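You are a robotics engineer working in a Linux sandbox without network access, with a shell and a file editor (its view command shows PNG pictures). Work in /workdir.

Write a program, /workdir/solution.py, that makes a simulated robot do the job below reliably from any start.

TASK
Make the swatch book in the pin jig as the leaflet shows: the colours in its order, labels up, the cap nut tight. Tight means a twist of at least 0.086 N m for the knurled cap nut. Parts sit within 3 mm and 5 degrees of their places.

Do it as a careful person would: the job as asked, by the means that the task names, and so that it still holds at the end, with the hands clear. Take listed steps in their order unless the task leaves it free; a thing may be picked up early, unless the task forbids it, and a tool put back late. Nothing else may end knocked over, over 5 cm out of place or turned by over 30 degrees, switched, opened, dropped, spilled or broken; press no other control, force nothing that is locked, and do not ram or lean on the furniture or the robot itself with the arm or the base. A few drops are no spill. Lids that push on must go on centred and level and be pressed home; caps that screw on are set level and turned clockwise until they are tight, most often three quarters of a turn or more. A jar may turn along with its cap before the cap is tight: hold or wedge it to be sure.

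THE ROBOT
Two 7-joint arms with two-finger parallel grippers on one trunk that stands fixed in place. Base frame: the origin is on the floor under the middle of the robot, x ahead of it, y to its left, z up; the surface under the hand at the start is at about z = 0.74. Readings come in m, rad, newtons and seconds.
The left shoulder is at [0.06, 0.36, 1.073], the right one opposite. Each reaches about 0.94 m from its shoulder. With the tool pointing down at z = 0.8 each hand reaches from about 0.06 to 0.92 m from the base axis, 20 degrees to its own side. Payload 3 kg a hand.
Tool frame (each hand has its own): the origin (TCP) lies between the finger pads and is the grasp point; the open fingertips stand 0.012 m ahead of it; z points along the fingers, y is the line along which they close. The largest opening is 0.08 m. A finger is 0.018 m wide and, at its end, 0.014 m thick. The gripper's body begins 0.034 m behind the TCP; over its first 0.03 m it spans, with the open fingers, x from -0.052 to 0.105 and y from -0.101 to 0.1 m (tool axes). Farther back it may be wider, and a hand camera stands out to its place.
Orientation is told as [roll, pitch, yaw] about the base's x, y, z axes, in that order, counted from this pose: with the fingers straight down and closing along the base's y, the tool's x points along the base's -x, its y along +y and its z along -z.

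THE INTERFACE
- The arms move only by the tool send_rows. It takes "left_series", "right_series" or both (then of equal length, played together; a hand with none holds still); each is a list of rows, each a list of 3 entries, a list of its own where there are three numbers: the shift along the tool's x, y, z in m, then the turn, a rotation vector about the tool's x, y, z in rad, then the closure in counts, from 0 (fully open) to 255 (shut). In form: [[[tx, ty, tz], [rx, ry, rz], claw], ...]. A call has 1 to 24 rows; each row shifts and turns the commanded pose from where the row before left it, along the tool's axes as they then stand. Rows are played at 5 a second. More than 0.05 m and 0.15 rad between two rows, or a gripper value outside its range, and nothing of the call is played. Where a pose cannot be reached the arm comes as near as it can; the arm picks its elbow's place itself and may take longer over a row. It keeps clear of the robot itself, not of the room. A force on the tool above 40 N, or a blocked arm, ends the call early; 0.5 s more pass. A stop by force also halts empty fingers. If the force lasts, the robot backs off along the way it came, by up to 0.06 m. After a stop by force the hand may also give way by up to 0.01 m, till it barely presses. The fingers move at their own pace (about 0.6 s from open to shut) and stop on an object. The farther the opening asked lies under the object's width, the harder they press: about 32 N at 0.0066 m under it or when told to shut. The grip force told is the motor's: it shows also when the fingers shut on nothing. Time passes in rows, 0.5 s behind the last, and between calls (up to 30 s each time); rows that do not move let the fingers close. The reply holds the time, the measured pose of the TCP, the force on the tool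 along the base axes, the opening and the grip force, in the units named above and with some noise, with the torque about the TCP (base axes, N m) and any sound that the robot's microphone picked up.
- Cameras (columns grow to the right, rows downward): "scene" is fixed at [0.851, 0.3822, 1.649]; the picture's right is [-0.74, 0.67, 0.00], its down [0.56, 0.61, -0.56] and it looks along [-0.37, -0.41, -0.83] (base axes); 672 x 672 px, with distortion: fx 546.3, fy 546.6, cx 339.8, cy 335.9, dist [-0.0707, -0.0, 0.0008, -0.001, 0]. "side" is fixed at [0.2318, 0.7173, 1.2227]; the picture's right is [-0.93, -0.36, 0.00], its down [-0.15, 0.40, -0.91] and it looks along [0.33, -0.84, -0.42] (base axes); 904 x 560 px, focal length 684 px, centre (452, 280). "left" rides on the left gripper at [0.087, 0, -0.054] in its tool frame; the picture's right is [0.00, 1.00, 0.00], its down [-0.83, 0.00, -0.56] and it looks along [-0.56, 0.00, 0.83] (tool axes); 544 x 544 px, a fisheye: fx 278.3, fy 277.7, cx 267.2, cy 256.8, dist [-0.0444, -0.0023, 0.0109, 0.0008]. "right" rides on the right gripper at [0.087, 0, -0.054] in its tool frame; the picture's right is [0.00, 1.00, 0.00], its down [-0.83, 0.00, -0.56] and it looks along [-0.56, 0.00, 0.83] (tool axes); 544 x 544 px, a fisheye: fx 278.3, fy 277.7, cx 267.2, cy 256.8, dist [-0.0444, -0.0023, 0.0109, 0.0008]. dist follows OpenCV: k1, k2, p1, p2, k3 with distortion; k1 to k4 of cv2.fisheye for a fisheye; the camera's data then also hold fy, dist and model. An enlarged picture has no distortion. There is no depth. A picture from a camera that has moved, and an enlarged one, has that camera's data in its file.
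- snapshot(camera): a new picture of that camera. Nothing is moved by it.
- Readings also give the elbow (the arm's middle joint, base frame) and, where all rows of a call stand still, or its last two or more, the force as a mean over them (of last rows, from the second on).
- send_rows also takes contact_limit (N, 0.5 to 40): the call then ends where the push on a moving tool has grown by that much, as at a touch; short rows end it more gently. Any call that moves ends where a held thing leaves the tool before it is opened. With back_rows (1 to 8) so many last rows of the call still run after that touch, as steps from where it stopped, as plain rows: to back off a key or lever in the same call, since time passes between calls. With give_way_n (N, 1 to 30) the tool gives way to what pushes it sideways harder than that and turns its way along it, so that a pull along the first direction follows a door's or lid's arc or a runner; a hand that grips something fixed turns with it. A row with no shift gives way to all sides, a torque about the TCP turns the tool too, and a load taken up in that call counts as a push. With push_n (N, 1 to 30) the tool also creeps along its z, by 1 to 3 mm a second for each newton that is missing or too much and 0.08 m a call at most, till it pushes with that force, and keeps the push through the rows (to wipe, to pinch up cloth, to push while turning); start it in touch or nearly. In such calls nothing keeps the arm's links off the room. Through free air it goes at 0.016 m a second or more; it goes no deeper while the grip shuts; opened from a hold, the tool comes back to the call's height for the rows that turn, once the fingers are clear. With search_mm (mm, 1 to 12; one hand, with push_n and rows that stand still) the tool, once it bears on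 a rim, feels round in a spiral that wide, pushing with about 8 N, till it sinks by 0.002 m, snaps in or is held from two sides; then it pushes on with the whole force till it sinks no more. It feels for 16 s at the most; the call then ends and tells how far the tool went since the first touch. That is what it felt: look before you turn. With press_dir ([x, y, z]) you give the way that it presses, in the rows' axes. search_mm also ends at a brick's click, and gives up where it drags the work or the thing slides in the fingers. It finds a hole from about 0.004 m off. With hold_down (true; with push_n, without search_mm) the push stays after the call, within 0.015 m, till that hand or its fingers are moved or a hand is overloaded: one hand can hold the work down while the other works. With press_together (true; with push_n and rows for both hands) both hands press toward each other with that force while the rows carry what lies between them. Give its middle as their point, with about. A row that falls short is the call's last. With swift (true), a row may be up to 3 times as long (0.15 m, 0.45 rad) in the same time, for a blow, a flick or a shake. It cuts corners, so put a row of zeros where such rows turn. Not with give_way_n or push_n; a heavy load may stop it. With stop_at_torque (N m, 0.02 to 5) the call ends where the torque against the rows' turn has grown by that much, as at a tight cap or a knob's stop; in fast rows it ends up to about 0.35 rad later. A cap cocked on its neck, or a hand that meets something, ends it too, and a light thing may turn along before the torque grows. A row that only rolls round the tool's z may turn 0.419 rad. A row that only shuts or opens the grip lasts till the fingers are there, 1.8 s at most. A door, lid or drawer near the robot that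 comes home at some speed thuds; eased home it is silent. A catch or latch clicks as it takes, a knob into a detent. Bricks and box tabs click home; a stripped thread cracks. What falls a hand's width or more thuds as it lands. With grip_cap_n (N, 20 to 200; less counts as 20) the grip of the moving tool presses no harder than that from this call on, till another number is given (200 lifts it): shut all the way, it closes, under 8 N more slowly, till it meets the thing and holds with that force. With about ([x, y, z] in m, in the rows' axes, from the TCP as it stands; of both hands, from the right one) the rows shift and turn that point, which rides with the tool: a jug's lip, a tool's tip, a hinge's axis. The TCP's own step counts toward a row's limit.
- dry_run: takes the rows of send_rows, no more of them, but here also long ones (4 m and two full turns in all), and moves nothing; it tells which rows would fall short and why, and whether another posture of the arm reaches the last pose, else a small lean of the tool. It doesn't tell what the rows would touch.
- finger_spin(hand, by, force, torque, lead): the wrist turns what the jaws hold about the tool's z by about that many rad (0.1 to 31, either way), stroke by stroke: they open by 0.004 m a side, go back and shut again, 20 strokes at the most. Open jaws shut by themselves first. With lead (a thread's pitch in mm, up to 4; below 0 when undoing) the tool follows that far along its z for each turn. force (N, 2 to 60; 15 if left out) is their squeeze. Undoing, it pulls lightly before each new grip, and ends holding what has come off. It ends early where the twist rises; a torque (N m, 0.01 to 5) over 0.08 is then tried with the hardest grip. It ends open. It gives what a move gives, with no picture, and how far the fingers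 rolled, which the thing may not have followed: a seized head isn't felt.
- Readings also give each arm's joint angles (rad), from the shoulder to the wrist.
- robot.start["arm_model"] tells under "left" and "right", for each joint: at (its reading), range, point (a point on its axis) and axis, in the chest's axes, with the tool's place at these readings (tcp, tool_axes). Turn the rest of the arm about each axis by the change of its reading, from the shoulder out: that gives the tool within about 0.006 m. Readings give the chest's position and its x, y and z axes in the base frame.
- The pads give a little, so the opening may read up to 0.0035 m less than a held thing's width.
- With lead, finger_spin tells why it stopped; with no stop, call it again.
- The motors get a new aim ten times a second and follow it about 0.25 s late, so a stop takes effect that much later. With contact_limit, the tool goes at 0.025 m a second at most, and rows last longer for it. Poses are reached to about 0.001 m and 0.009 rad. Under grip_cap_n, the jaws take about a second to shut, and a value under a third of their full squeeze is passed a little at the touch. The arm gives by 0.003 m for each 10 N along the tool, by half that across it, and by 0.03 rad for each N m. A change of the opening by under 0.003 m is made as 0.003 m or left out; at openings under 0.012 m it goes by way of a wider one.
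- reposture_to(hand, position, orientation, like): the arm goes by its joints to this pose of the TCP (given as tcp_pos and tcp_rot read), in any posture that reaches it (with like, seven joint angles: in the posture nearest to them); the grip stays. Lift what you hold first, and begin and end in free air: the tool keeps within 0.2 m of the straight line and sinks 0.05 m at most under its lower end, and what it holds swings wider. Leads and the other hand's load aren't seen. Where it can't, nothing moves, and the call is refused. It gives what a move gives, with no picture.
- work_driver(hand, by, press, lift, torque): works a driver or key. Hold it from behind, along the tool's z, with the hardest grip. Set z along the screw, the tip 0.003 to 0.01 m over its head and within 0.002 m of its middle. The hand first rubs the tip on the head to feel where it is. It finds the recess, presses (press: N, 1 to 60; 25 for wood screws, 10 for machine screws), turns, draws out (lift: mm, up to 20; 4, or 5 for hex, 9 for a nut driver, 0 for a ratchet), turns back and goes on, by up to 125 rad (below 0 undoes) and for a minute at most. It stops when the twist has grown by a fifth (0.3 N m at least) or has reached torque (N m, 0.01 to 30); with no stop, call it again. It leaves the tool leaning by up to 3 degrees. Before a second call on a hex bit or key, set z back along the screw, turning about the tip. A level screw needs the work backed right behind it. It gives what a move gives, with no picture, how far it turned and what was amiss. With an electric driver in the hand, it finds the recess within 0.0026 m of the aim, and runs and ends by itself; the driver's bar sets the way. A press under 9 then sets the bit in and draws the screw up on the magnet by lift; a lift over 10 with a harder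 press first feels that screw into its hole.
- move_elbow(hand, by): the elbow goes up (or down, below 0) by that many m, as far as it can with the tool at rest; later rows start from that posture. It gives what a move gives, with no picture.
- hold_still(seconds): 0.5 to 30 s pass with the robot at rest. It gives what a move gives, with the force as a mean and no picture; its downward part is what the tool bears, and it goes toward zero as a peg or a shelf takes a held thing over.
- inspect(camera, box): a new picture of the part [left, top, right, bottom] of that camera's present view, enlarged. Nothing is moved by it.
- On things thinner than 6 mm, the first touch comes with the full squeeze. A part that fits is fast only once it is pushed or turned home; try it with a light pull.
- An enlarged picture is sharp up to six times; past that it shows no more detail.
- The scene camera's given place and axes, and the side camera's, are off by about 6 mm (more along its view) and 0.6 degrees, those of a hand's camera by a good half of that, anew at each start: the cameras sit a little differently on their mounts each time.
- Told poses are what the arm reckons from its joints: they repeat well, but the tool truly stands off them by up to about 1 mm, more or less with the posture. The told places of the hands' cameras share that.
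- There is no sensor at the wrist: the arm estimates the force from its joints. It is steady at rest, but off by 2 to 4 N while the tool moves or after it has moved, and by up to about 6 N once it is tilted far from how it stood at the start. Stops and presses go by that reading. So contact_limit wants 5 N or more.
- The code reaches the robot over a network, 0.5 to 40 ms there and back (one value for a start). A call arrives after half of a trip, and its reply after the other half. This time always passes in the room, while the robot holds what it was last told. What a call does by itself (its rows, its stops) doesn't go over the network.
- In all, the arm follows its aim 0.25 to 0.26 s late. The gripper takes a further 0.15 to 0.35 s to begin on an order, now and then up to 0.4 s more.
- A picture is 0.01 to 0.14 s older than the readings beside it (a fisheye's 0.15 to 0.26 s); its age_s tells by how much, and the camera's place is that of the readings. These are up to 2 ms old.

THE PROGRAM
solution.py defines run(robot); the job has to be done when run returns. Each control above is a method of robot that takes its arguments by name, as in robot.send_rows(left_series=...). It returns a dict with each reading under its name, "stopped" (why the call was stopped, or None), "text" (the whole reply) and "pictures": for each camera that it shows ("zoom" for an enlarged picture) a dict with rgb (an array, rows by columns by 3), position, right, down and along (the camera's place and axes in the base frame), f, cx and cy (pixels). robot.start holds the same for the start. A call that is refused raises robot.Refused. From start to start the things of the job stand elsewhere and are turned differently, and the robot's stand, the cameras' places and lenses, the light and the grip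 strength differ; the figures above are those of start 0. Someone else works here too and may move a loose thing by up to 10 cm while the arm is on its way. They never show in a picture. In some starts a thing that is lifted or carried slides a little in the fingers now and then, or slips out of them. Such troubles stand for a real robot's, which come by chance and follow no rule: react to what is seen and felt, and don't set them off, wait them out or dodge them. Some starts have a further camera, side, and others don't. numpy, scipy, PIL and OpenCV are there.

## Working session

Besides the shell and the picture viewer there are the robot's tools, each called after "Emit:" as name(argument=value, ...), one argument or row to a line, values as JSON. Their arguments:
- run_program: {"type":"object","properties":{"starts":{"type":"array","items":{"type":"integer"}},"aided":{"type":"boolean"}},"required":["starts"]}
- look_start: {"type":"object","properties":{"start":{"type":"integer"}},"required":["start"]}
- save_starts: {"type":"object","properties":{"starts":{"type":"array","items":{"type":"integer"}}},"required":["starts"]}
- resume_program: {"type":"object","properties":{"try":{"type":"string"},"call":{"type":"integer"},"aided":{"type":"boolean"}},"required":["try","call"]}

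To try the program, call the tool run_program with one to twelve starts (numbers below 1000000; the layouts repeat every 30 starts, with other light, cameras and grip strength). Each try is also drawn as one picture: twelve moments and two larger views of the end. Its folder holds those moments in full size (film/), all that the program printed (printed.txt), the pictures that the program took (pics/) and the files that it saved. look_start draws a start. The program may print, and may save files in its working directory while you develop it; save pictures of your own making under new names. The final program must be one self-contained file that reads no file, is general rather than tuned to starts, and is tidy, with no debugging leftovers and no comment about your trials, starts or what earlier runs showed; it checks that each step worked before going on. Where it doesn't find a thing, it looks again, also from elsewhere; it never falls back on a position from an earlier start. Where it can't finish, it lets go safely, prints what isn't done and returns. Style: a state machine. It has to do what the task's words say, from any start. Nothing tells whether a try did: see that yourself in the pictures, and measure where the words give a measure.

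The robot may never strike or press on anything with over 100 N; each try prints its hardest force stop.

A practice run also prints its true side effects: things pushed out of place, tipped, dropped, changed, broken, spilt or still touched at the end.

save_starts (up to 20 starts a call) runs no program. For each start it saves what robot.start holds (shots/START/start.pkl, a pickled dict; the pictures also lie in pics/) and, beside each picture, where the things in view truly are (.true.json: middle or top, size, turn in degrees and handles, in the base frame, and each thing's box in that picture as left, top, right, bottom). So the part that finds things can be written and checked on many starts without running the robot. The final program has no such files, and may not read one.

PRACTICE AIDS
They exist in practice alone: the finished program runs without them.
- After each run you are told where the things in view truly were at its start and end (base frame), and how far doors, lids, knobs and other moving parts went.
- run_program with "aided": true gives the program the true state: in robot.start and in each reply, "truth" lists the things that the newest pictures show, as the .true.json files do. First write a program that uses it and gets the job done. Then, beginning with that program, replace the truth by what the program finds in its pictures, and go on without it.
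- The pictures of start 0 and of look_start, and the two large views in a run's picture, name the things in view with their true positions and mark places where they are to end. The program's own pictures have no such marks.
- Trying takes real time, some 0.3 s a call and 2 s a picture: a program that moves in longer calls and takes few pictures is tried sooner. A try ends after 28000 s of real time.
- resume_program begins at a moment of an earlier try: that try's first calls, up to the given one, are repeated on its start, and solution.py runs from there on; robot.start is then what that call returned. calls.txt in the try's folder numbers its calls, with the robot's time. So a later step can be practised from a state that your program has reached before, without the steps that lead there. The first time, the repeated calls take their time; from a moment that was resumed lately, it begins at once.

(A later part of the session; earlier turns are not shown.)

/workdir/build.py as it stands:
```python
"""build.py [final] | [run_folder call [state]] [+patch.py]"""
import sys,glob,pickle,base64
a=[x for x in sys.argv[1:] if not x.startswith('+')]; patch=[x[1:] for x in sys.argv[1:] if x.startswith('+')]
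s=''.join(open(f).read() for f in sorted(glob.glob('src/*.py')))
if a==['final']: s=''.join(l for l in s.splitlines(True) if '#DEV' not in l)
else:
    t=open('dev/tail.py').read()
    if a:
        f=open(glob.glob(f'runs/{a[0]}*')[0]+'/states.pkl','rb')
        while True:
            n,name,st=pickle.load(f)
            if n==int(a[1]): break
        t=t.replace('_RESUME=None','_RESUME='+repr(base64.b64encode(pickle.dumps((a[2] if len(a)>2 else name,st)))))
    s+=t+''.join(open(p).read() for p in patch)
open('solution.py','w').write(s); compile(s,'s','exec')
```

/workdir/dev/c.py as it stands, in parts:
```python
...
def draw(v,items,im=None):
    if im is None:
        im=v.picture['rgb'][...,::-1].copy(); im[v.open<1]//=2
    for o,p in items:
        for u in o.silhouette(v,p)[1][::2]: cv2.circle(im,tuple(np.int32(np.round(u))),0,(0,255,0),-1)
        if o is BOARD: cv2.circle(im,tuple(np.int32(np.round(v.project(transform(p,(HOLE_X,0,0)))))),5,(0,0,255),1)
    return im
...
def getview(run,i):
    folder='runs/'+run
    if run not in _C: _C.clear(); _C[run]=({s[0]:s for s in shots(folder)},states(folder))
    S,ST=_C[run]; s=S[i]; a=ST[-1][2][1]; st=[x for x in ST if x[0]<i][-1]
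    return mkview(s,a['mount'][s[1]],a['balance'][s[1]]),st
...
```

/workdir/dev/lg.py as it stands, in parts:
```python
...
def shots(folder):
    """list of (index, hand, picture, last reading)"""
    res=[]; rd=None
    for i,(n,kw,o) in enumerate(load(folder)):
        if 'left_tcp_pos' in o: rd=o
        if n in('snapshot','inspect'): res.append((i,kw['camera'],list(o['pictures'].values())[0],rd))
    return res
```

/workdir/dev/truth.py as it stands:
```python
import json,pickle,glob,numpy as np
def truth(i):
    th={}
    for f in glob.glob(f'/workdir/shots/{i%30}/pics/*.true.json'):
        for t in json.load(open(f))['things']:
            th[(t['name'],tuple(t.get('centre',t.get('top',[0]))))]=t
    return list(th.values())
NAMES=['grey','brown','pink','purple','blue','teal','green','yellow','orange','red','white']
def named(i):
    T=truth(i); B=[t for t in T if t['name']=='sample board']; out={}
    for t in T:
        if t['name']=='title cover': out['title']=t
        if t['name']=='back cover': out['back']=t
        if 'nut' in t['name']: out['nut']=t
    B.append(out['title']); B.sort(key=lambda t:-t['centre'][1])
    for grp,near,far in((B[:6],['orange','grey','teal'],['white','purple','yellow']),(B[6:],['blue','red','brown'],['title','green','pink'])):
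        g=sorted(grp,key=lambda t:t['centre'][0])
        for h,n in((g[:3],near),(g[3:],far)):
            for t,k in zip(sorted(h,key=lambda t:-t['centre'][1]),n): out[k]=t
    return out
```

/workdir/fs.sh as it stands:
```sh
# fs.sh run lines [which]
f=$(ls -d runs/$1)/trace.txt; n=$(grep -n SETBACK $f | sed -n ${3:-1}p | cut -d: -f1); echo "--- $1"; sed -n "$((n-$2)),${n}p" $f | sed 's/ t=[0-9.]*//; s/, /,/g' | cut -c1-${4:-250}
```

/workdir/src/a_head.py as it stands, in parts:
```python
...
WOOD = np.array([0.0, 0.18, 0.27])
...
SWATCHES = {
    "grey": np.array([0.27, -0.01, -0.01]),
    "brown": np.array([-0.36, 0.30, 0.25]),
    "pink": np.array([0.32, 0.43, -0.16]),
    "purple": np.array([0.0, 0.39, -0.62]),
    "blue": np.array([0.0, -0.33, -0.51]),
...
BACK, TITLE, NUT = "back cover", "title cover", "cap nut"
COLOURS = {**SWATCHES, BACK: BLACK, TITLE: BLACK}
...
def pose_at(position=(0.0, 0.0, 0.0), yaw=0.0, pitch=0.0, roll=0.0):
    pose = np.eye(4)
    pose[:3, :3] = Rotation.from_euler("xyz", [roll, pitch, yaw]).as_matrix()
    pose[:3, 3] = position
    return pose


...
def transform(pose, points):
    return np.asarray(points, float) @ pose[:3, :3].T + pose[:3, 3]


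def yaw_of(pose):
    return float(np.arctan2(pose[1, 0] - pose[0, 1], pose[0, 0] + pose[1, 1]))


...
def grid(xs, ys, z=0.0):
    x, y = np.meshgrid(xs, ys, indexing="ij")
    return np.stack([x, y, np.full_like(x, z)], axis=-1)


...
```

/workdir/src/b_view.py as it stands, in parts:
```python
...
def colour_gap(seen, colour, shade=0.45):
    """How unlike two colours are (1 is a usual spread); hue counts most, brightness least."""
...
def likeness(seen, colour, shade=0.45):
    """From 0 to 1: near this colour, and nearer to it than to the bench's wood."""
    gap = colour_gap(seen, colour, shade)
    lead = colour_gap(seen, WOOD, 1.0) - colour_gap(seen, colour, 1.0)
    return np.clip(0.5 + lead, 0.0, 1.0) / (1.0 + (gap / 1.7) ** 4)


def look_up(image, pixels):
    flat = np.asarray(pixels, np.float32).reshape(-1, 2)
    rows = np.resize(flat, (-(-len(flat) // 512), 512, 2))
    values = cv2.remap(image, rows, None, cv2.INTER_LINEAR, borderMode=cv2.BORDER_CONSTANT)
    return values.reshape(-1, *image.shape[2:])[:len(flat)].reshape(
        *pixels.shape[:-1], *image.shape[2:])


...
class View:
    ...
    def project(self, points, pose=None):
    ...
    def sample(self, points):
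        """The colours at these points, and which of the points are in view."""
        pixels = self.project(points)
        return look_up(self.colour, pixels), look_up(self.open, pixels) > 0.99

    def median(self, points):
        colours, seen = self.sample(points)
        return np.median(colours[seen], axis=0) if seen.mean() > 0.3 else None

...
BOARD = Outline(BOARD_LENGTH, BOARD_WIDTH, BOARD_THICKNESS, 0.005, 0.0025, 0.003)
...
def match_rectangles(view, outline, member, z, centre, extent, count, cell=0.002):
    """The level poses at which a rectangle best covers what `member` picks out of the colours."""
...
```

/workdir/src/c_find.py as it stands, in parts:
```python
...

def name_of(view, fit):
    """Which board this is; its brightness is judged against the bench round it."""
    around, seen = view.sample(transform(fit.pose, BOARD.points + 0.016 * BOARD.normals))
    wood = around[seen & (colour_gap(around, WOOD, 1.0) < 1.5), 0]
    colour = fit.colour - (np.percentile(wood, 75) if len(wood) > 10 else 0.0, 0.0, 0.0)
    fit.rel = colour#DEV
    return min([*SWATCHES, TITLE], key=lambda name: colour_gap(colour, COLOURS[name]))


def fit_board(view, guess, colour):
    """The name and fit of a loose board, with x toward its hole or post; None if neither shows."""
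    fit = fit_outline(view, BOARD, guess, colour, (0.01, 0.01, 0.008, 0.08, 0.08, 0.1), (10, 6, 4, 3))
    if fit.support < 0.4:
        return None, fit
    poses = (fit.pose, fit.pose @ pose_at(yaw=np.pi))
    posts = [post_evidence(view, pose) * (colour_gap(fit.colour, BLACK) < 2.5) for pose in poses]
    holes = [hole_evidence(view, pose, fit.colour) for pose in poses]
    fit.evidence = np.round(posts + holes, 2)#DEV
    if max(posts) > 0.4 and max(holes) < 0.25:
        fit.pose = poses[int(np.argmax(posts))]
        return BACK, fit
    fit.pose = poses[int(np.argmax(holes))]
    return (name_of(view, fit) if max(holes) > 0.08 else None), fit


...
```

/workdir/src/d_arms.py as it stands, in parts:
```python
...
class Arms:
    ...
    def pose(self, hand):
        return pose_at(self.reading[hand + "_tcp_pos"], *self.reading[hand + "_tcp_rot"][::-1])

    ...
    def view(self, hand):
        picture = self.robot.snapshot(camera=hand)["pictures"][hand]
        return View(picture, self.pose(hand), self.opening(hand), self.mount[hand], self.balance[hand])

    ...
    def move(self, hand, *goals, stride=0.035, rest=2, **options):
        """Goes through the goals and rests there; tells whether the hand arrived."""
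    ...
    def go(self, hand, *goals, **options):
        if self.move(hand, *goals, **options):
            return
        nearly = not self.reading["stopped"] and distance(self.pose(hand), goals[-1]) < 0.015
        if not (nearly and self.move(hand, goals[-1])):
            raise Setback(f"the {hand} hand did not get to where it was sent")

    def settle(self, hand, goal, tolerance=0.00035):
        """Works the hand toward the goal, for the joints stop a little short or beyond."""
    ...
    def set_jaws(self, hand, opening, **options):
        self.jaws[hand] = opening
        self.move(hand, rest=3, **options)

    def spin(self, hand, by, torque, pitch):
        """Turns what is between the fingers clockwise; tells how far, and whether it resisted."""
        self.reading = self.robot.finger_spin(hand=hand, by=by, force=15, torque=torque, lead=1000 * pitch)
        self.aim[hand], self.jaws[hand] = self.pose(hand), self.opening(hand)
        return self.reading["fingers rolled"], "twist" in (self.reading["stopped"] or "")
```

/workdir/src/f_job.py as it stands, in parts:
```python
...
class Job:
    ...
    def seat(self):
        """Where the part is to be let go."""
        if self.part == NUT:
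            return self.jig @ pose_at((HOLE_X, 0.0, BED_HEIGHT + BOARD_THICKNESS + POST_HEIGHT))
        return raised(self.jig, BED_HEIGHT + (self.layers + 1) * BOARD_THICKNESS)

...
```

```bash
cd /workdir; for s in 1 3; do sh fs.sh 014_start$s 14 1 420 | grep -v '^[0-9]* snap'; done
```

```text
--- 014_start1
310 send r  p=[675.3,-169.9,815.6] r=[-0.005,-0.124,-0.005] w=0.017 g=25.5 F=[-0.7,-0.3,-0.3] q=[0.2,0.6,0.1,1.9,-0.2,0.5,0.4]
311 send r  p=[674.4,-170.8,815.4] r=[-0.005,-0.124,-0.005] w=0.017 g=25.4 F=[0.3,-0.8,1.0] q=[0.2,0.6,0.1,1.9,-0.2,0.5,0.4]
312 send r {'contact_limit': 7} p=[674.8,-170.7,809.9] r=[-0.004,-0.126,-0.005] w=0.017 g=25.9 F=[-0.7,-1.2,4.2] q=[0.2,0.6,0.1,1.9,-0.2,0.5,0.4]
313 send r  p=[674.8,-170.7,809.9] r=[-0.005,-0.126,-0.005] w=0.032 g=0.1 F=[0.7,-0.5,0.1] q=[0.2,0.6,0.1,1.9,-0.2,0.5,0.4]
314 send r  p=[674.5,-170.8,827.3] r=[-0.004,-0.126,-0.005] w=0.032 g=0.1 F=[0.1,-0.6,0.4] q=[0.2,0.6,0.1,1.9,-0.2,0.5,0.4]
315 send r  p=[675.6,-170.2,829.9] r=[0.004,0.0,0.002] w=0.032 g=0.1 F=[1.0,-2.6,-1.1] q=[0.2,0.6,0.1,1.8,-0.1,0.7,0.4]
317 send r  p=[675.8,-170.5,809.5] r=[0.004,0.0,0.002] w=0.032 g=0.1 F=[0.1,-1.1,2.2] q=[0.2,0.7,0.1,1.8,-0.1,0.6,0.4]
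  # == tighten ['cap nut']
318 fing r {'by': 25.0,'force': 15,'torque': 0.15,'lead': 1.0} p=[676.9,-170.6,807.1] r=[-0.007,0.006,-1.935] w=0.0282 g=0.1 F=[-1.4,0.4,1.1] q=[0.6,0.7,-0.3,1.8,0.3,0.7,2.0] !! ['fingers rolled: 17.628','strokes: 7']
319 fing r {'by': 25.0,'force': 15,'torque': 0.15,'lead': 1.0} p=[677.0,-170.9,805.0] r=[-0.005,0.003,-1.946] w=0.0279 g=0.0 F=[-0.4,-0.8,2.5] q=[0.6,0.7,-0.3,1.8,0.4,0.7,2.0] !! ['fingers rolled: 15.708','strokes: 6']
320 fing r {'by': 25.0,'force': 15,'torque': 0.15,'lead': 1.0} p=[677.1,-170.8,804.5] r=[0.005,-0.002,0.325] w=0.0279 g=0.0 F=[0.3,0.2,0.9] q=[0.2,0.7,0.1,1.8,-0.1,0.6,0.0] !! ['fingers rolled: 4.922','strokes: 4','stopped: the twist at the wrist rose to the torque asked for']
321 fing r {'by': 25.0,'force': 15,'torque': 0.15,'lead': 1.0} p=[676.5,-171.1,805.3] r=[0.0,-0.012,1.812] w=0.0275 g=0.0 F=[-0.9,0.5,-0.2] q=[-0.1,0.7,0.4,1.8,-0.4,0.7,-1.3] !! ['fingers rolled: 5.812','strokes: 8','stopped: the twist at the wrist rose to the torque asked for']
322 fing r {'by': 25.0,'force': 15,'torque': 0.15,'lead': 1.0} p=[676.5,-171.4,805.4] r=[-0.002,-0.011,1.871] w=0.0269 g=0.0 F=[-0.1,0.6,0.4] q=[0.0,0.7,0.3,1.8,-0.3,0.7,-1.4] !! ['fingers rolled: 6.981','strokes: 7']
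  # SETBACK it does not get tight
--- 014_start3
317 send r {'contact_limit': 7} p=[276.1,-137.7,753.1] r=[-0.004,0.0,-0.002] w=0.0324 g=0.1 F=[0.0,-0.8,-0.1] q=[-1.2,-0.5,2.4,2.8,1.5,0.3,-0.3]
318 send r {'grip_cap_n': 30} p=[276.1,-137.8,753.1] r=[-0.004,0.0,-0.002] w=0.0175 g=17.3 F=[0.0,-0.9,-0.1] q=[-1.2,-0.5,2.4,2.8,1.5,0.3,-0.3]
319 send r  p=[275.6,-137.8,772.6] r=[-0.004,-0.002,-0.002] w=0.0175 g=17.0 F=[1.2,-1.4,-0.2] q=[-1.2,-0.4,2.3,2.8,1.4,0.3,-0.2]
  # == place_nut ['cap nut']
320 send r  p=[526.9,-120.3,822.6] r=[-0.004,0.0,-0.002] w=0.0175 g=17.1 F=[-0.3,-0.5,-0.3] q=[-1.7,-0.6,2.3,2.3,0.8,0.6,-0.1]
322 send r  p=[527.6,-119.9,813.6] r=[-0.004,-0.002,-0.004] w=0.0175 g=16.8 F=[-1.2,-0.5,0.4] q=[-1.8,-0.6,2.3,2.2,0.8,0.6,-0.1]
323 send r {'contact_limit': 7} p=[527.8,-119.5,808.6] r=[-0.002,0.0,-0.002] w=0.0175 g=16.3 F=[-1.0,-0.9,1.5] q=[-1.8,-0.6,2.3,2.2,0.8,0.6,-0.1] !! ["stopped in row 10 (right hand): the force on the tool changed by as much as was asked; the commanded pose now lies on the row's line,as far along as the tool got"]
  # == tighten ['cap nut']
324 fing r {'by': 25.0,'force': 15,'torque': 0.15,'lead': 1.0} p=[525.8,-120.2,806.6] r=[0.0,-0.014,-1.932] w=0.0283 g=0.0 F=[1.1,-0.6,0.2] q=[-1.4,-1.1,1.9,2.2,1.3,1.0,1.6] !! ['fingers rolled: 17.628','strokes: 7']
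325 fing r {'by': 25.0,'force': 15,'torque': 0.15,'lead': 1.0} p=[527.0,-119.6,803.5] r=[-0.009,-0.014,-1.93] w=0.0283 g=0.1 F=[-1.3,-0.8,0.4] q=[-1.4,-1.1,1.9,2.2,1.3,1.0,1.6] !! ['fingers rolled: 15.708','strokes: 6']
326 fing r {'by': 25.0,'force': 15,'torque': 0.15,'lead': 1.0} p=[526.9,-120.0,803.2] r=[0.003,0.014,1.084] w=0.0281 g=0.0 F=[-2.0,-0.6,-1.1] q=[-1.6,-0.8,2.1,2.2,1.0,0.8,-1.3] !! ['fingers rolled: 3.211','strokes: 4','stopped: the twist at the wrist rose to the torque asked for']
327 fing r {'by': 25.0,'force': 15,'torque': 0.15,'lead': 1.0} p=[526.9,-119.3,803.8] r=[0.0,0.012,1.028] w=0.0281 g=0.2 F=[-1.7,-1.9,0.5] q=[-1.6,-0.8,2.1,2.2,1.1,0.8,-1.2] !! ['fingers rolled: 1.03','strokes: 2','stopped: the twist at the wrist rose to the torque asked for']
328 fing r {'by': 25.0,'force': 15,'torque': 0.15,'lead': 1.0} p=[526.2,-118.6,804.2] r=[0.005,0.015,1.496] w=0.0283 g=0.0 F=[-0.6,-1.6,-0.9] q=[-1.6,-0.8,2.2,2.2,1.0,0.7,-1.7] !! ['fingers rolled: 0.541','strokes: 2','stopped: the twist at the wrist rose to the torque asked for']
  # SETBACK it does not get tight
```

```bash
cd /workdir && sh fs.sh 014_start2 34 1 200; sh fs.sh 014_start5 8 1 400
```

```text
--- 014_start2
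264 snap l 
  # == search ['white']
265 send l  p=[577.2,130.3,968.5] r=[0.0,-0.003,0.002] w=0.0661 g=0.0 F=[-0.3,1.8,-0.2] q=[0.7,0.2,-0.3,2.1,0.1,0.8,0.4]
266 snap l 
  # find_boards {'white': 1.0}
  # == approach ['white']
267 send l  p=[667.4,164.3,832.5] r=[-0.004,0.014,0.021] w=0.0661 g=0.0 F=[-0.9,2.2,-0.3] q=[0.6,0.6,-0.3,1.9,0.3,0.7,0.2]
268 snap l 
  # == search ['white']
269 send l  p=[577.9,130.3,968.0] r=[0.0,0.0,-0.004] w=0.0661 g=0.1 F=[0.8,0.9,-1.0] q=[0.7,0.2,-0.3,2.1,0.1,0.8,0.4]
270 snap l 
  # find_boards {'white': 1.0}
  # == approach ['white']
271 send l  p=[669.0,163.3,833.4] r=[0.021,0.007,0.025] w=0.0661 g=0.1 F=[0.9,2.3,0.3] q=[0.6,0.6,-0.3,1.8,0.3,0.7,0.2]
272 snap l 
  # == search ['white']
273 send l  p=[577.4,130.0,968.2] r=[0.001,0.003,0.004] w=0.0661 g=0.1 F=[1.3,0.4,-2.1] q=[0.8,0.2,-0.4,2.1,0.1,0.8,0.4]
274 snap l 
  # find_boards {'white': 1.0}
  # == approach ['white']
275 send l  p=[668.7,163.9,832.2] r=[-0.009,0.014,0.029] w=0.0661 g=0.0 F=[0.5,1.8,-0.8] q=[0.6,0.6,-0.3,1.8,0.3,0.7,0.2]
276 snap l 
  # == search ['white']
277 send l  p=[576.9,129.7,968.1] r=[0.003,-0.002,-0.004] w=0.0661 g=0.1 F=[1.5,1.9,-0.2] q=[0.8,0.2,-0.4,2.1,0.1,0.8,0.4]
278 snap l 
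  # find_boards {'white': 1.0}
  # == approach ['white']
279 send l  p=[668.1,163.5,832.9] r=[0.008,0.012,0.028] w=0.0661 g=0.1 F=[1.0,0.6,-1.6] q=[0.6,0.6,-0.3,1.8,0.3,0.7,0.2]
280 snap l 
  # == search ['white']
281 send l  p=[577.0,130.1,967.7] r=[0.002,-0.004,-0.004] w=0.0661 g=0.0 F=[0.2,1.0,-2.6] q=[0.8,0.2,-0.4,2.1,0.1,0.8,0.4]
282 snap l 
  # find_boards {'white': 1.0}
  # == approach ['white']
  # SETBACK it does not stay where it was seen
--- 014_start5
  # find_boards orange [461.7,205.4,757.2] rpy[0.2,-0.0,9.7] s=1.00 c=[0.112 0.605 0.735] rel=0.02 ev=[ 0.    0.    0.79 -0.06]
  # == pick ['orange']
224 send l  p=[480.6,208.9,779.7] r=[0.0,0.0,0.171] w=0.0657 g=0.1 F=[0.4,0.6,-1.5] q=[0.5,0.4,-0.2,2.5,0.2,0.2,0.4]
225 send l {'contact_limit': 7} p=[481.2,209.1,762.2] r=[0.0,0.0,0.173] w=0.0657 g=0.1 F=[1.4,-0.7,-0.5] q=[0.5,0.4,-0.1,2.5,0.2,0.2,0.3]
226 send l {'grip_cap_n': 20} p=[481.2,209.0,762.3] r=[0.0,0.0,0.173] w=0.0513 g=17.3 F=[1.4,-0.7,-0.5] q=[0.5,0.4,-0.1,2.5,0.2,0.2,0.3]
227 send l  p=[480.1,208.4,782.5] r=[0.0,0.0,0.173] w=0.0513 g=17.3 F=[-0.7,0.2,-1.1] q=[0.5,0.4,-0.2,2.5,0.2,0.3,0.4]
  # == align ['orange']
228 send l  p=[504.7,128.2,842.6] r=[0.005,0.002,0.135] w=0.0456 g=0.1 F=[-0.1,1.0,-0.1] q=[0.7,0.3,-0.2,2.4,0.1,0.5,0.5] !! ['stopped in row 7 (left hand): the held thing left the tool; the commanded pose is now the measured one']
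  # SETBACK the left hand did not get to where it was sent
```

```bash
cd /workdir && cat > dev/p_t.py <<'E'

def _patch(job,R):
    def t():
        a=job.arms; h=job.hand
        def nut():
            o=R.snapshot(camera=h)
            return [(np.round(np.array(t.get('centre') or t.get('middle'))*1000,2).tolist(),t.get('yaw',t.get('turn'))) for t in o['truth'] if 'nut' in t['name']] if isinstance(o.get('truth'),list) else str(o.get('truth'))[:600]
        def tq(): return a.reading[h+'_wrist_torque'], a.reading[h+'_grip_force'], a.reading[h+'_gripper_width'], round(yaw_of(a.pose(h)),3), round(a.pose(h)[2,3],4)
        a.set_jaws(h,a.jaws[h],grip_cap_n=200)
        print(nut())
        for i in range(5):
            r=a.spin(h,15,0.07,0.001); print('spin',r,a.reading['stopped'],tq(),nut())
            if r[1]: break
        base=pose_at((*job.seat[:2,3],0.8035),0.6)
        a.go(h,base,stride=.005); a.settle(h,base)
        print('open',tq())
        for k in range(3):
            a.move(h,a.aim[h]@pose_at(yaw=-0.06),rest=3); print(' free',tq())
        a.set_jaws(h,0.0); a.move(h,rest=3); print('shut',tq(),nut())
        for k in range(14):
            a.move(h,a.aim[h]@pose_at(yaw=-0.08),rest=3); print(' turn',tq(),nut())
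        a.set_jaws(h,0.03); print('open',tq(),nut())
    job.tighten=t
E
python build.py 014_start1 317 +dev/p_t.py; grep -n "^31[67] " runs/014_start1/calls.txt | cut -c1-100; head -c 600 runs/014_start1/calls.txt; sed -n '/^228 /,/^245 /p' runs/014_start5/trace.txt | cut -c1-200
```

```text
316:316 475.9 s snapshot
317:317 477.8 s send_rows
1 1.1 s send_rows
2 1.1 s snapshot
3 2.9 s send_rows
4 5.8 s send_rows
5 5.9 s snapshot
6 10.0 s send_rows
7 10.1 s snapshot
8 13.0 s send_rows
9 13.0 s snapshot
10 14.3 s send_rows
11 14.4 s snapshot
12 17.4 s send_rows
13 17.4 s snapshot
14 21.2 s send_rows
15 24.5 s send_rows
16 24.5 s snapshot
17 28.7 s send_rows
18 28.8 s snapshot
19 31.7 s send_rows
20 31.8 s snapshot
21 33.1 s send_rows
22 33.1 s snapshot
23 35.9 s send_rows
24 35.9 s snapshot
25 40.8 s send_rows
26 40.8 s snapshot
27 43.8 s send_rows
28 43.8 s snapshot
29 48.4 s send_rows
30 48.4 s snapshot
31 53.4 s send_rows
32 53.4 228 send l  t=330.1 p=[504.7,128.2,842.6] r=[0.005,0.002,0.135] w=0.0456 g=0.1 F=[-0.1,1.0,-0.1] q=[0.7,0.3,-0.2,2.4,0.1,0.5,0.5] !! ['stopped in row 7 (left hand): the held thing left the tool; the c
  # SETBACK the left hand did not get to where it was sent
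  # == recover ['orange']
229 send l  t=331.4 p=[504.7,128.0,842.6] r=[0.005,0.0,0.135] w=0.0657 g=0.0 F=[0.0,0.3,-0.2] q=[0.7,0.3,-0.2,2.4,0.1,0.5,0.5]
230 send l  t=332.6 p=[504.7,128.1,862.2] r=[0.005,0.0,0.135] w=0.0657 g=0.0 F=[0.0,-0.5,-1.5] q=[0.7,0.2,-0.2,2.4,0.1,0.5,0.5]
  # == search ['orange']
231 send l  t=334.3 p=[528.1,179.8,968.1] r=[-0.005,0.0,0.003] w=0.0657 g=0.1 F=[0.5,-0.4,-0.1] q=[0.6,0.0,-0.3,2.4,0.0,0.8,0.4]
232 snap l 
  # find_boards {'orange': 1.0, 'white': 1.0}
  # == approach ['orange']
233 send l  t=336.8 p=[482.3,165.7,831.8] r=[-0.009,0.0,0.166] w=0.0657 g=0.1 F=[0.4,-0.3,-1.3] q=[0.7,0.2,-0.2,2.5,0.1,0.4,0.5]
234 snap l 
  # find_boards orange [462.7, 162.1, 757.0] rpy[0.5, 0.2, 9.5] s=1.00 c=[0.022 0.604 0.723] rel=-0.05 ev=[ 0.    0.    0.7  -0.06]
  # == pick ['orange']
235 send l  t=338.2 p=[482.0,165.4,780.1] r=[0.0,-0.002,0.166] w=0.0657 g=0.1 F=[1.7,2.0,0.4] q=[0.6,0.4,-0.2,2.5,0.2,0.3,0.4]
236 send l {'contact_limit': 7} t=340.3 p=[481.1,164.9,762.0] r=[0.0,-0.002,0.166] w=0.0657 g=0.1 F=[2.4,1.5,0.0] q=[0.6,0.4,-0.1,2.5,0.3,0.2,0.4]
237 send l {'grip_cap_n': 20} t=342.2 p=[481.1,164.9,761.9] r=[0.0,-0.002,0.166] w=0.0513 g=17.3 F=[2.4,1.5,-0.1] q=[0.6,0.4,-0.1,2.5,0.3,0.2,0.4]
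238 send l  t=343.3 p=[481.8,164.9,781.6] r=[0.0,-0.002,0.166] w=0.0513 g=17.1 F=[-1.0,0.8,-0.5] q=[0.6,0.4,-0.2,2.5,0.2,0.3,0.4]
  # == align ['orange']
239 send l  t=346.9 p=[596.5,-70.1,816.5] r=[-0.003,-0.005,0.005] w=0.0513 g=17.3 F=[2.0,0.1,-1.2] q=[0.8,0.8,-0.1,1.6,0.1,0.8,0.6]
240 snap l 
  # fit_held_board [-19.2, -0.2, -5.0] rpy[0.0, -0.0, 0.1] s=1.00
  # == lower ['orange']
241 send l  t=348.1 p=[597.0,-69.9,807.3] r=[0.001,0.0,-0.002] w=0.0513 g=16.7 F=[0.4,1.6,-0.1] q=[0.8,0.8,-0.1,1.6,0.1,0.7,0.6]
242 send l {'contact_limit': 8} t=350.0 p=[596.9,-69.7,798.5] r=[0.001,0.0,-0.002] w=0.0513 g=17.1 F=[0.4,0.5,0.5] q=[0.8,0.8,-0.1,1.6,0.1,0.7,0.6]
243 snap l 
  # fit_held_board [-19.4, -0.2, -5.0] rpy[-0.1, -0.0, 0.2] s=1.00
244 send l {'contact_limit': 8} t=351.6 p=[597.5,-70.0,791.7] r=[0.0,0.0,-0.002] w=0.0513 g=17.3 F=[-2.4,0.0,5.2] q=[0.8,0.8,-0.1,1.6,0.1,0.7,0.6]
245 send l  t=353.5 p=[597.6,-70.0,791.8] r=[0.001,0.0,0.0] w=0.0654 g=0.0 F=[0.4,-0.5,-0.4] q=[0.8,0.8,-0.1,1.6,0.1,0.7,0.6]
```

Emit:
resume_program(
  try="014_start1",
  call=317,
  aided=true,
)

```text
start 1: the program ran to its end; ended at 657 s after 45 calls; force stops 0; side effects: none; picture: runs/015_start1/film.png
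truly, at the start (base frame, m): back cover middle [0.559, -0.02, 0.776], turned 166.0 degrees; sample board middle [0.514, 0.039, 0.755], turned -93.0 degrees; sample board middle [0.508, -0.452, 0.755], turned -91.0 degrees; sample board middle [0.664, -0.457, 0.755], turned -93.0 degrees; sample board middle [0.67, 0.03, 0.755], turned -92.0 degrees; sample board middle [0.513, -0.289, 0.755], turned -92.0 degrees; sample board middle [0.51, -0.043, 0.755], turned -94.0 degrees; sample board middle [0.667, -0.375, 0.755], turned -91.0 degrees; sample board middle [0.666, -0.051, 0.755], turned -94.0 degrees; sample board middle [0.519, 0.121, 0.755], turned -93.0 degrees; sample board middle [0.511, -0.37, 0.755], turned -91.0 degrees; sample board middle [0.675, 0.112, 0.755], turned -94.0 degrees; title cover middle [0.669, -0.293, 0.755], turned -92.0 degrees; knurled cap nut middle [0.655, -0.559, 0.746], turned 50.0 degrees; drying rack middle [0.589, -0.373, 0.747], turned -92.0 degrees; drying rack middle [0.592, 0.035, 0.747], turned -93.0 degrees
truly, at the end (base frame, m): back cover middle [0.628, -0.17, 0.777], turned -91.0 degrees; sample board middle [0.628, -0.17, 0.762], turned -90.0 degrees; sample board middle [0.627, -0.17, 0.764], turned -91.0 degrees; sample board middle [0.627, -0.17, 0.767], turned -91.0 degrees; sample board middle [0.627, -0.17, 0.769], turned -91.0 degrees; sample board middle [0.627, -0.171, 0.772], turned -91.0 degrees; sample board middle [0.627, -0.17, 0.774], turned -91.0 degrees; sample board middle [0.627, -0.17, 0.776], turned -90.0 degrees; sample board middle [0.627, -0.17, 0.779], turned -90.0 degrees; sample board middle [0.627, -0.17, 0.781], turned -90.0 degrees; sample board middle [0.627, -0.171, 0.784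], turned -91.0 degrees; sample board middle [0.628, -0.17, 0.786], turned -91.0 degrees; title cover middle [0.627, -0.17, 0.789], turned -91.0 degrees; knurled cap nut middle [0.676, -0.171, 0.796], turned -170.0 degrees; leaflet middle [0.858, -0.26, 0.873], turned -93.0 degrees; cover rest middle [0.483, -0.17, 0.747], turned -90.0 degrees
truly, parts that move: stitcher driver slides from 0 (shut) to 28 (open) mm: -0 at the start, -0 to -0 on the way, -0 at the end
[([676.0, -171.0, 801.0], 137.0)]
spin (14.992, False) None ([0.03, 0.1, -0.17], 0.0, 0.0279, 0.7, np.float64(0.8073)) [([676.0, -171.0, 799.0], -4.0)]
spin (14.992, False) None ([0.16, 0.12, -0.11], 0.0, 0.0279, -1.744, np.float64(0.8059)) [([676.0, -171.0, 797.0], -144.0)]
spin (5.62, True) the twist at the wrist rose to the torque asked for ([0.28, 0.04, -0.04], 0.0, 0.0279, -0.262, np.float64(0.8056)) [([677.0, -171.0, 796.0], -120.0)]
open ([-0.12, 0.09, 0.01], 0.0, 0.0279, 0.6, np.float64(0.8037))
 free ([0.09, 0.07, -0.09], 0.0, 0.0279, 0.541, np.float64(0.8036))
 free ([-0.02, 0.21, -0.09], 0.0, 0.0279, 0.484, np.float64(0.8035))
 free ([-0.04, 0.16, -0.1], 0.1, 0.0279, 0.421, np.float64(0.8035))
shut ([0.02, 0.24, -0.1], 42.3, 0.0167, 0.421, np.float64(0.8034)) [([676.0, -170.0, 796.0], -120.0)]
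 turn ([0.26, 0.02, 0.05], 43.3, 0.0167, 0.34, np.float64(0.8036)) [([676.0, -171.0, 796.0], -124.0)]
 turn ([0.13, 0.19, -0.07], 42.7, 0.0167, 0.257, np.float64(0.8035)) [([676.0, -170.0, 796.0], -124.0)]
 turn ([-0.01, 0.1, -0.03], 42.7, 0.0167, 0.18, np.float64(0.8035)) [([676.0, -171.0, 796.0], -128.0)]
 turn ([-0.03, 0.1, 0.01], 43.5, 0.0167, 0.1, np.float64(0.8035)) [([676.0, -171.0, 796.0], -132.0)]
 turn ([0.02, 0.01, 0.03], 43.0, 0.0167, 0.021, np.float64(0.8035)) [([676.0, -171.0, 796.0], -135.0)]
 turn ([0.16, 0.19, -0.04], 42.4, 0.0167, -0.056, np.float64(0.8035)) [([676.0, -171.0, 796.0], -139.0)]
 turn ([0.08, 0.32, -0.03], 43.3, 0.0167, -0.14, np.float64(0.8035)) [([676.0, -171.0, 796.0], -143.0)]
 turn ([-0.24, 0.28, -0.11], 42.8, 0.0167, -0.218, np.float64(0.8035)) [([676.0, -171.0, 796.0], -147.0)]
 turn ([0.02, 0.05, 0.09], 43.3, 0.0167, -0.295, np.float64(0.8034)) [([676.0, -171.0, 796.0], -151.0)]
 turn ([0.22, 0.21, 0.08], 43.5, 0.0167, -0.373, np.float64(0.8034)) [([676.0, -171.0, 796.0], -155.0)]
 turn ([0.24, 0.08, 0.11], 42.9, 0.0167, -0.459, np.float64(0.8034)) [([676.0, -171.0, 796.0], -159.0)]
 turn ([-0.1, 0.18, 0.21], 43.6, 0.0167, -0.532, np.float64(0.8034)) [([676.0, -171.0, 796.0], -163.0)]
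 turn ([0.17, 0.18, 0.06], 42.8, 0.0167, -0.616, np.float64(0.8034)) [([676.0, -171.0, 796.0], -167.0)]
 turn ([0.05, 0.03, 0.12], 43.1, 0.0167, -0.698, np.float64(0.8035)) [([676.0, -171.0, 796.0], -170.0)]
open ([0.05, 0.1, 0.0], 0.1, 0.0296, -0.698, np.float64(0.8035)) [([676.0, -171.0, 796.0], -170.0)]
```

```bash
cd /workdir && grep -h "grip_cap_n': 30" runs/014*/trace.txt | sed 's/.* w=/w=/; s/ F=.*//' | paste - - ; cat > dev/t6.py <<'E'
from c import *
v,st=getview('014_start2',268)
c=COLOURS['white']
G=match_rectangles(v,BOARD,lambda s:likeness(s,c),.7564,(0.65,0.164),.18,6)
for g in G:
    n,f=fit_board(v,g,c); print(g[:3,3],n,f.support,f.colour,getattr(f,'rel',None),getattr(f,'evidence',None))
print(v.median(transform(pose_at((.65,.164,.7564)),BOARD.within)))
im=draw(v,[(BOARD,g) for g in G]); l=(likeness(v.colour,c)*255).astype(np.uint8)
cv2.imwrite('v/a.png',np.hstack([im,cv2.cvtColor(l,cv2.COLOR_GRAY2BGR)]))
E
python dev/t6.py
```

```text
w=0.0051 g=26.1	w=0.017 g=25.4
w=0.005 g=34.2	w=0.0051 g=27.3
w=0.0175 g=17.3	w=0.0056 g=25.6
w=0.0168 g=27.4	w=0.0053 g=25.9
w=0.0175 g=15.6	w=0.0051 g=28.2
w=0.0171 g=16.3	
[0.648 0.164 0.756] grey 1.0 [ 0.198 -0.028  0.02 ] [ 0.295 -0.028  0.02 ] [ 0.    0.    1.68 -0.05]
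[0.802 0.002 0.756] None 0.41025641025641024 [0.616 0.026 0.045] None [ 0.    0.   -0.   -0.05]
[ 0.77  -0.016  0.756] None 0.6391752577319587 [0.606 0.025 0.045] None [ 0.    0.   -0.11 -0.  ]
[0.612 0.166 0.756] None 0.0 [ 0.268 -0.02   0.02 ] None None
[0.684 0.166 0.756] None 0.0 [ 0.236 -0.022  0.021] None None
[0.772 0.022 0.756] None 0.5128205128205128 [0.622 0.026 0.046] None [ 0.    0.   -0.09 -0.  ]
[ 0.2   -0.026  0.02 ]
```

View /workdir/v/a.png

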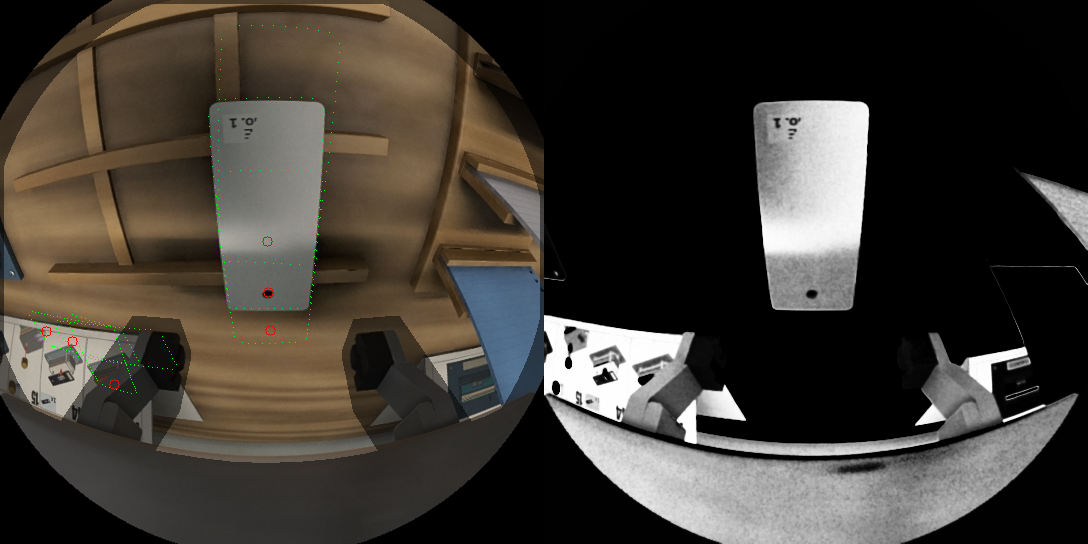

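```bash
cd /workdir && cat > dev/t7.py <<'E'
from c import *
rows=[]
for run in ['014_start%d'%i for i in range(1,7)]:
    s=int(run.split('start')[1]); N=named(s)
    S=shots('runs/'+run); tiles=[]
    for sh in S:
        if sh[1]!='left': continue
        v,st=getview(run,sh[0]) if sh[0]>0 else (None,None)
        if v is None: continue
        todo=st[2][0]['todo']
        for n in('grey','white'):
            if n not in todo or todo[0] in('white',) : continue
            t=N[n]; p=pose_at([*t['centre'][:2],.7564],np.radians(t['yaw']+90))
            if np.hypot(*(p-v.hand_pose)[:2,3])>.2: continue
            name,f=fit_board(v,p,COLOURS[n])
            if f.support<.7 or name is None: continue
            g=grid(np.arange(-.0625,-.02,.0005),np.arange(-.026,.026,.0005))
            c,seen=v.sample(transform(f.pose,g))
            rows.append((n,s,sh[0],round(v.hand_pose[2,3],2),name,round(f.rel[0],2)))
            if len([x for x in tiles if x[0]==n])<4: tiles.append((n,look_up(v.rgb,v.project(transform(f.pose,g)))[...,::-1].astype(np.uint8)))
    T=[t[1] for t in tiles]; T+=[T[0]*0]*(8-len(T)); rows.append(np.hstack(T))
cv2.imwrite('v/a.png',np.vstack([r for r in rows if isinstance(r,np.ndarray)]))
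for n in('grey','white'):
    print(n,'high',[r[5].item() for r in rows if isinstance(r,tuple) and r[0]==n and r[3]>.9])
    print(n,'low',[r[5].item() for r in rows if isinstance(r,tuple) and r[0]==n and r[3]<.9])
E
python dev/t7.py
```

```text
grey high [0.11, 0.09, 0.16, 0.1, 0.08, 0.31, 0.24, 0.28, 0.25]
grey low [0.2, 0.02, 0.01, 0.11, 0.51, 0.09, 0.48, 0.26, 0.32]
white high [0.68, 0.58, 0.55, 0.73, 0.65, 0.57, 0.72, 0.67, 0.64, 0.73, 0.75]
white low [0.6, 0.69, 0.63, 0.64, 0.63, 0.53, 0.65, 0.57, 0.61, 0.59, 0.7, 0.69, 0.71, 0.7, 0.51, 0.66, 0.56, 0.57, 0.63, 0.66, 0.67, 0.62, 0.67, 0.65, 0.62, 0.72, 0.75, 0.7, 0.67, 0.69]
```

View /workdir/v/a.png

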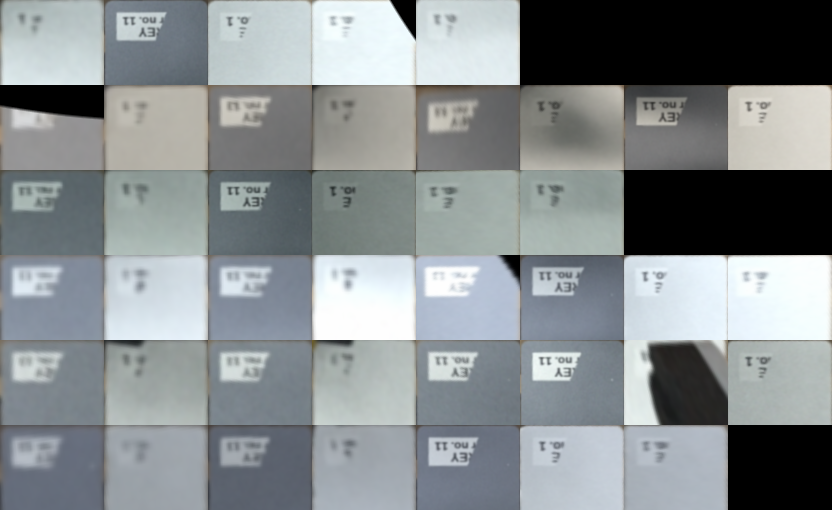

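```bash
cd /workdir && python - <<'E'
import re
s=open('src/c_find.py').read()
old=s[s.index('def name_of'):s.index('def fit_board')]
new='''def label_contrast(view, pose):
    """How much brighter the label's corner is than the board at both sides of it, or None."""
    across = np.linspace(-0.018, -0.008, 11)
    label, seen = view.sample(transform(pose, grid(np.linspace(-0.055, -0.044, 12), across)))
    beside = [view.median(transform(pose, grid([x], across))) for x in (-0.0595, -0.039)]
    if not seen.all() or any(colour is None for colour in beside):
        return None
    return np.percentile(label[..., 0], 70) - np.mean(beside, axis=0)[0]


def name_of(view, fit):
    """Which board this is; white in shade looks grey, but its label does not stand out."""
    around, seen = view.sample(transform(fit.pose, BOARD.points + 0.016 * BOARD.normals))
    wood = around[seen & (colour_gap(around, WOOD, 1.0) < 1.5), 0]
    colour = fit.colour - (np.percentile(wood, 75) if len(wood) > 10 else 0.0, 0.0, 0.0)
    fit.rel = colour#DEV
    name = min([*SWATCHES, TITLE], key=lambda name: colour_gap(colour, COLOURS[name]))
    contrast = label_contrast(view, fit.pose)
    if name in ("grey", "white") and contrast is not None:
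        return "grey" if contrast > 0.16 else "white"
    return name


'''
open('src/c_find.py','w').write(s.replace(old,new))
E
cat > dev/t7.py <<'E'
from c import *
rows=[]; tiles=[]
for run in ['014_start%d'%i for i in range(1,7)]:
    s=int(run.split('start')[1]); N=named(s)
    S=shots('runs/'+run); k=0
    for sh in S:
        v,st=getview(run,sh[0]) if sh[0]>0 else (None,None)
        if v is None: continue
        todo=st[2][0]['todo']
        for n in('grey','white',TITLE):
            if n not in todo or (todo[0]==n and st[1] not in('approach','search')) : continue
            t=N[n.split()[0]]; p=pose_at([*t['centre'][:2],.7564],np.radians(t['yaw']+90))
            if n in st[2][3]: p=st[2][3][n]['pose']
            if np.hypot(*(p-v.hand_pose)[:2,3])>(.2 if v.hand_pose[2,3]>.9 else .05): continue
            name,f=fit_board(v,p,COLOURS[n])
            if f.support<.7 or name in(None,BACK): continue
            rows.append((n,s,sh[0],name,round(f.rel[0],2).item(),round(float(label_contrast(v,f.pose) or 9),2)))
            if n==TITLE and k<2:
                k+=1;g=grid(np.arange(-.0625,.0625,.0005),np.arange(-.026,.026,.0005)); tiles.append(look_up(v.rgb,v.project(transform(f.pose,g)))[...,::-1].astype(np.uint8))
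cv2.imwrite('v/a.png',np.hstack(tiles))
for n in('grey','white',TITLE):
    print(n,sorted(set(r[4:] for r in rows if r[0]==n)),[r for r in rows if r[0]==n and r[3]!=n])
E
python dev/t7.py
```

```text
grey [(0.02, 0.6), (0.08, 0.47), (0.09, 0.45), (0.09, 0.54), (0.1, 0.45), (0.11, 0.5), (0.11, 9.0), (0.16, 0.49), (0.2, 0.47), (0.24, 0.46), (0.25, 0.47), (0.26, 0.46), (0.28, 0.46), (0.31, 0.44), (0.32, 0.5)] []
white [(0.28, 0.04), (0.28, 0.05), (0.28, 0.06), (0.29, 0.04), (0.29, 0.05), (0.3, 0.04), (0.3, 0.05), (0.31, 0.04), (0.31, 0.05), (0.32, 0.05), (0.49, 0.05), (0.49, 0.06), (0.53, 0.02), (0.54, 0.01), (0.54, 0.02), (0.55, 0.01), (0.55, 0.02), (0.55, 0.03), (0.56, 0.01), (0.56, 0.02), (0.57, 0.01), (0.57, 0.03), (0.57, 0.07), (0.58, 0.04), (0.64, 0.03), (0.65, 0.02), (0.67, 0.06), (0.67, 0.09), (0.68, -0.0), (0.72, 0.2), (0.73, 0.02), (0.73, 0.05), (0.75, 0.04)] [('white', 5, 2, 'grey', 0.72, 0.2)]
title cover [(-0.62, 1.21), (-0.61, 1.25), (-0.58, 1.25), (-0.55, 1.2), (-0.54, 1.29), (-0.51, 0.73), (-0.51, 1.01), (-0.51, 1.08), (-0.5, 1.06), (-0.49, 0.9), (-0.49, 0.94), (-0.49, 1.04), (-0.49, 1.05), (-0.48, 1.02), (-0.48, 1.04), (-0.48, 1.16), (-0.47, 0.55), (-0.47, 1.03), (-0.45, 1.04), (-0.45, 1.09), (-0.43, 1.21), (-0.42, 0.78), (-0.38, 1.12), (-0.37, 1.16), (-0.35, 1.04), (-0.35, 1.07), (-0.32, 1.18), (-0.29, 0.79)] []
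```

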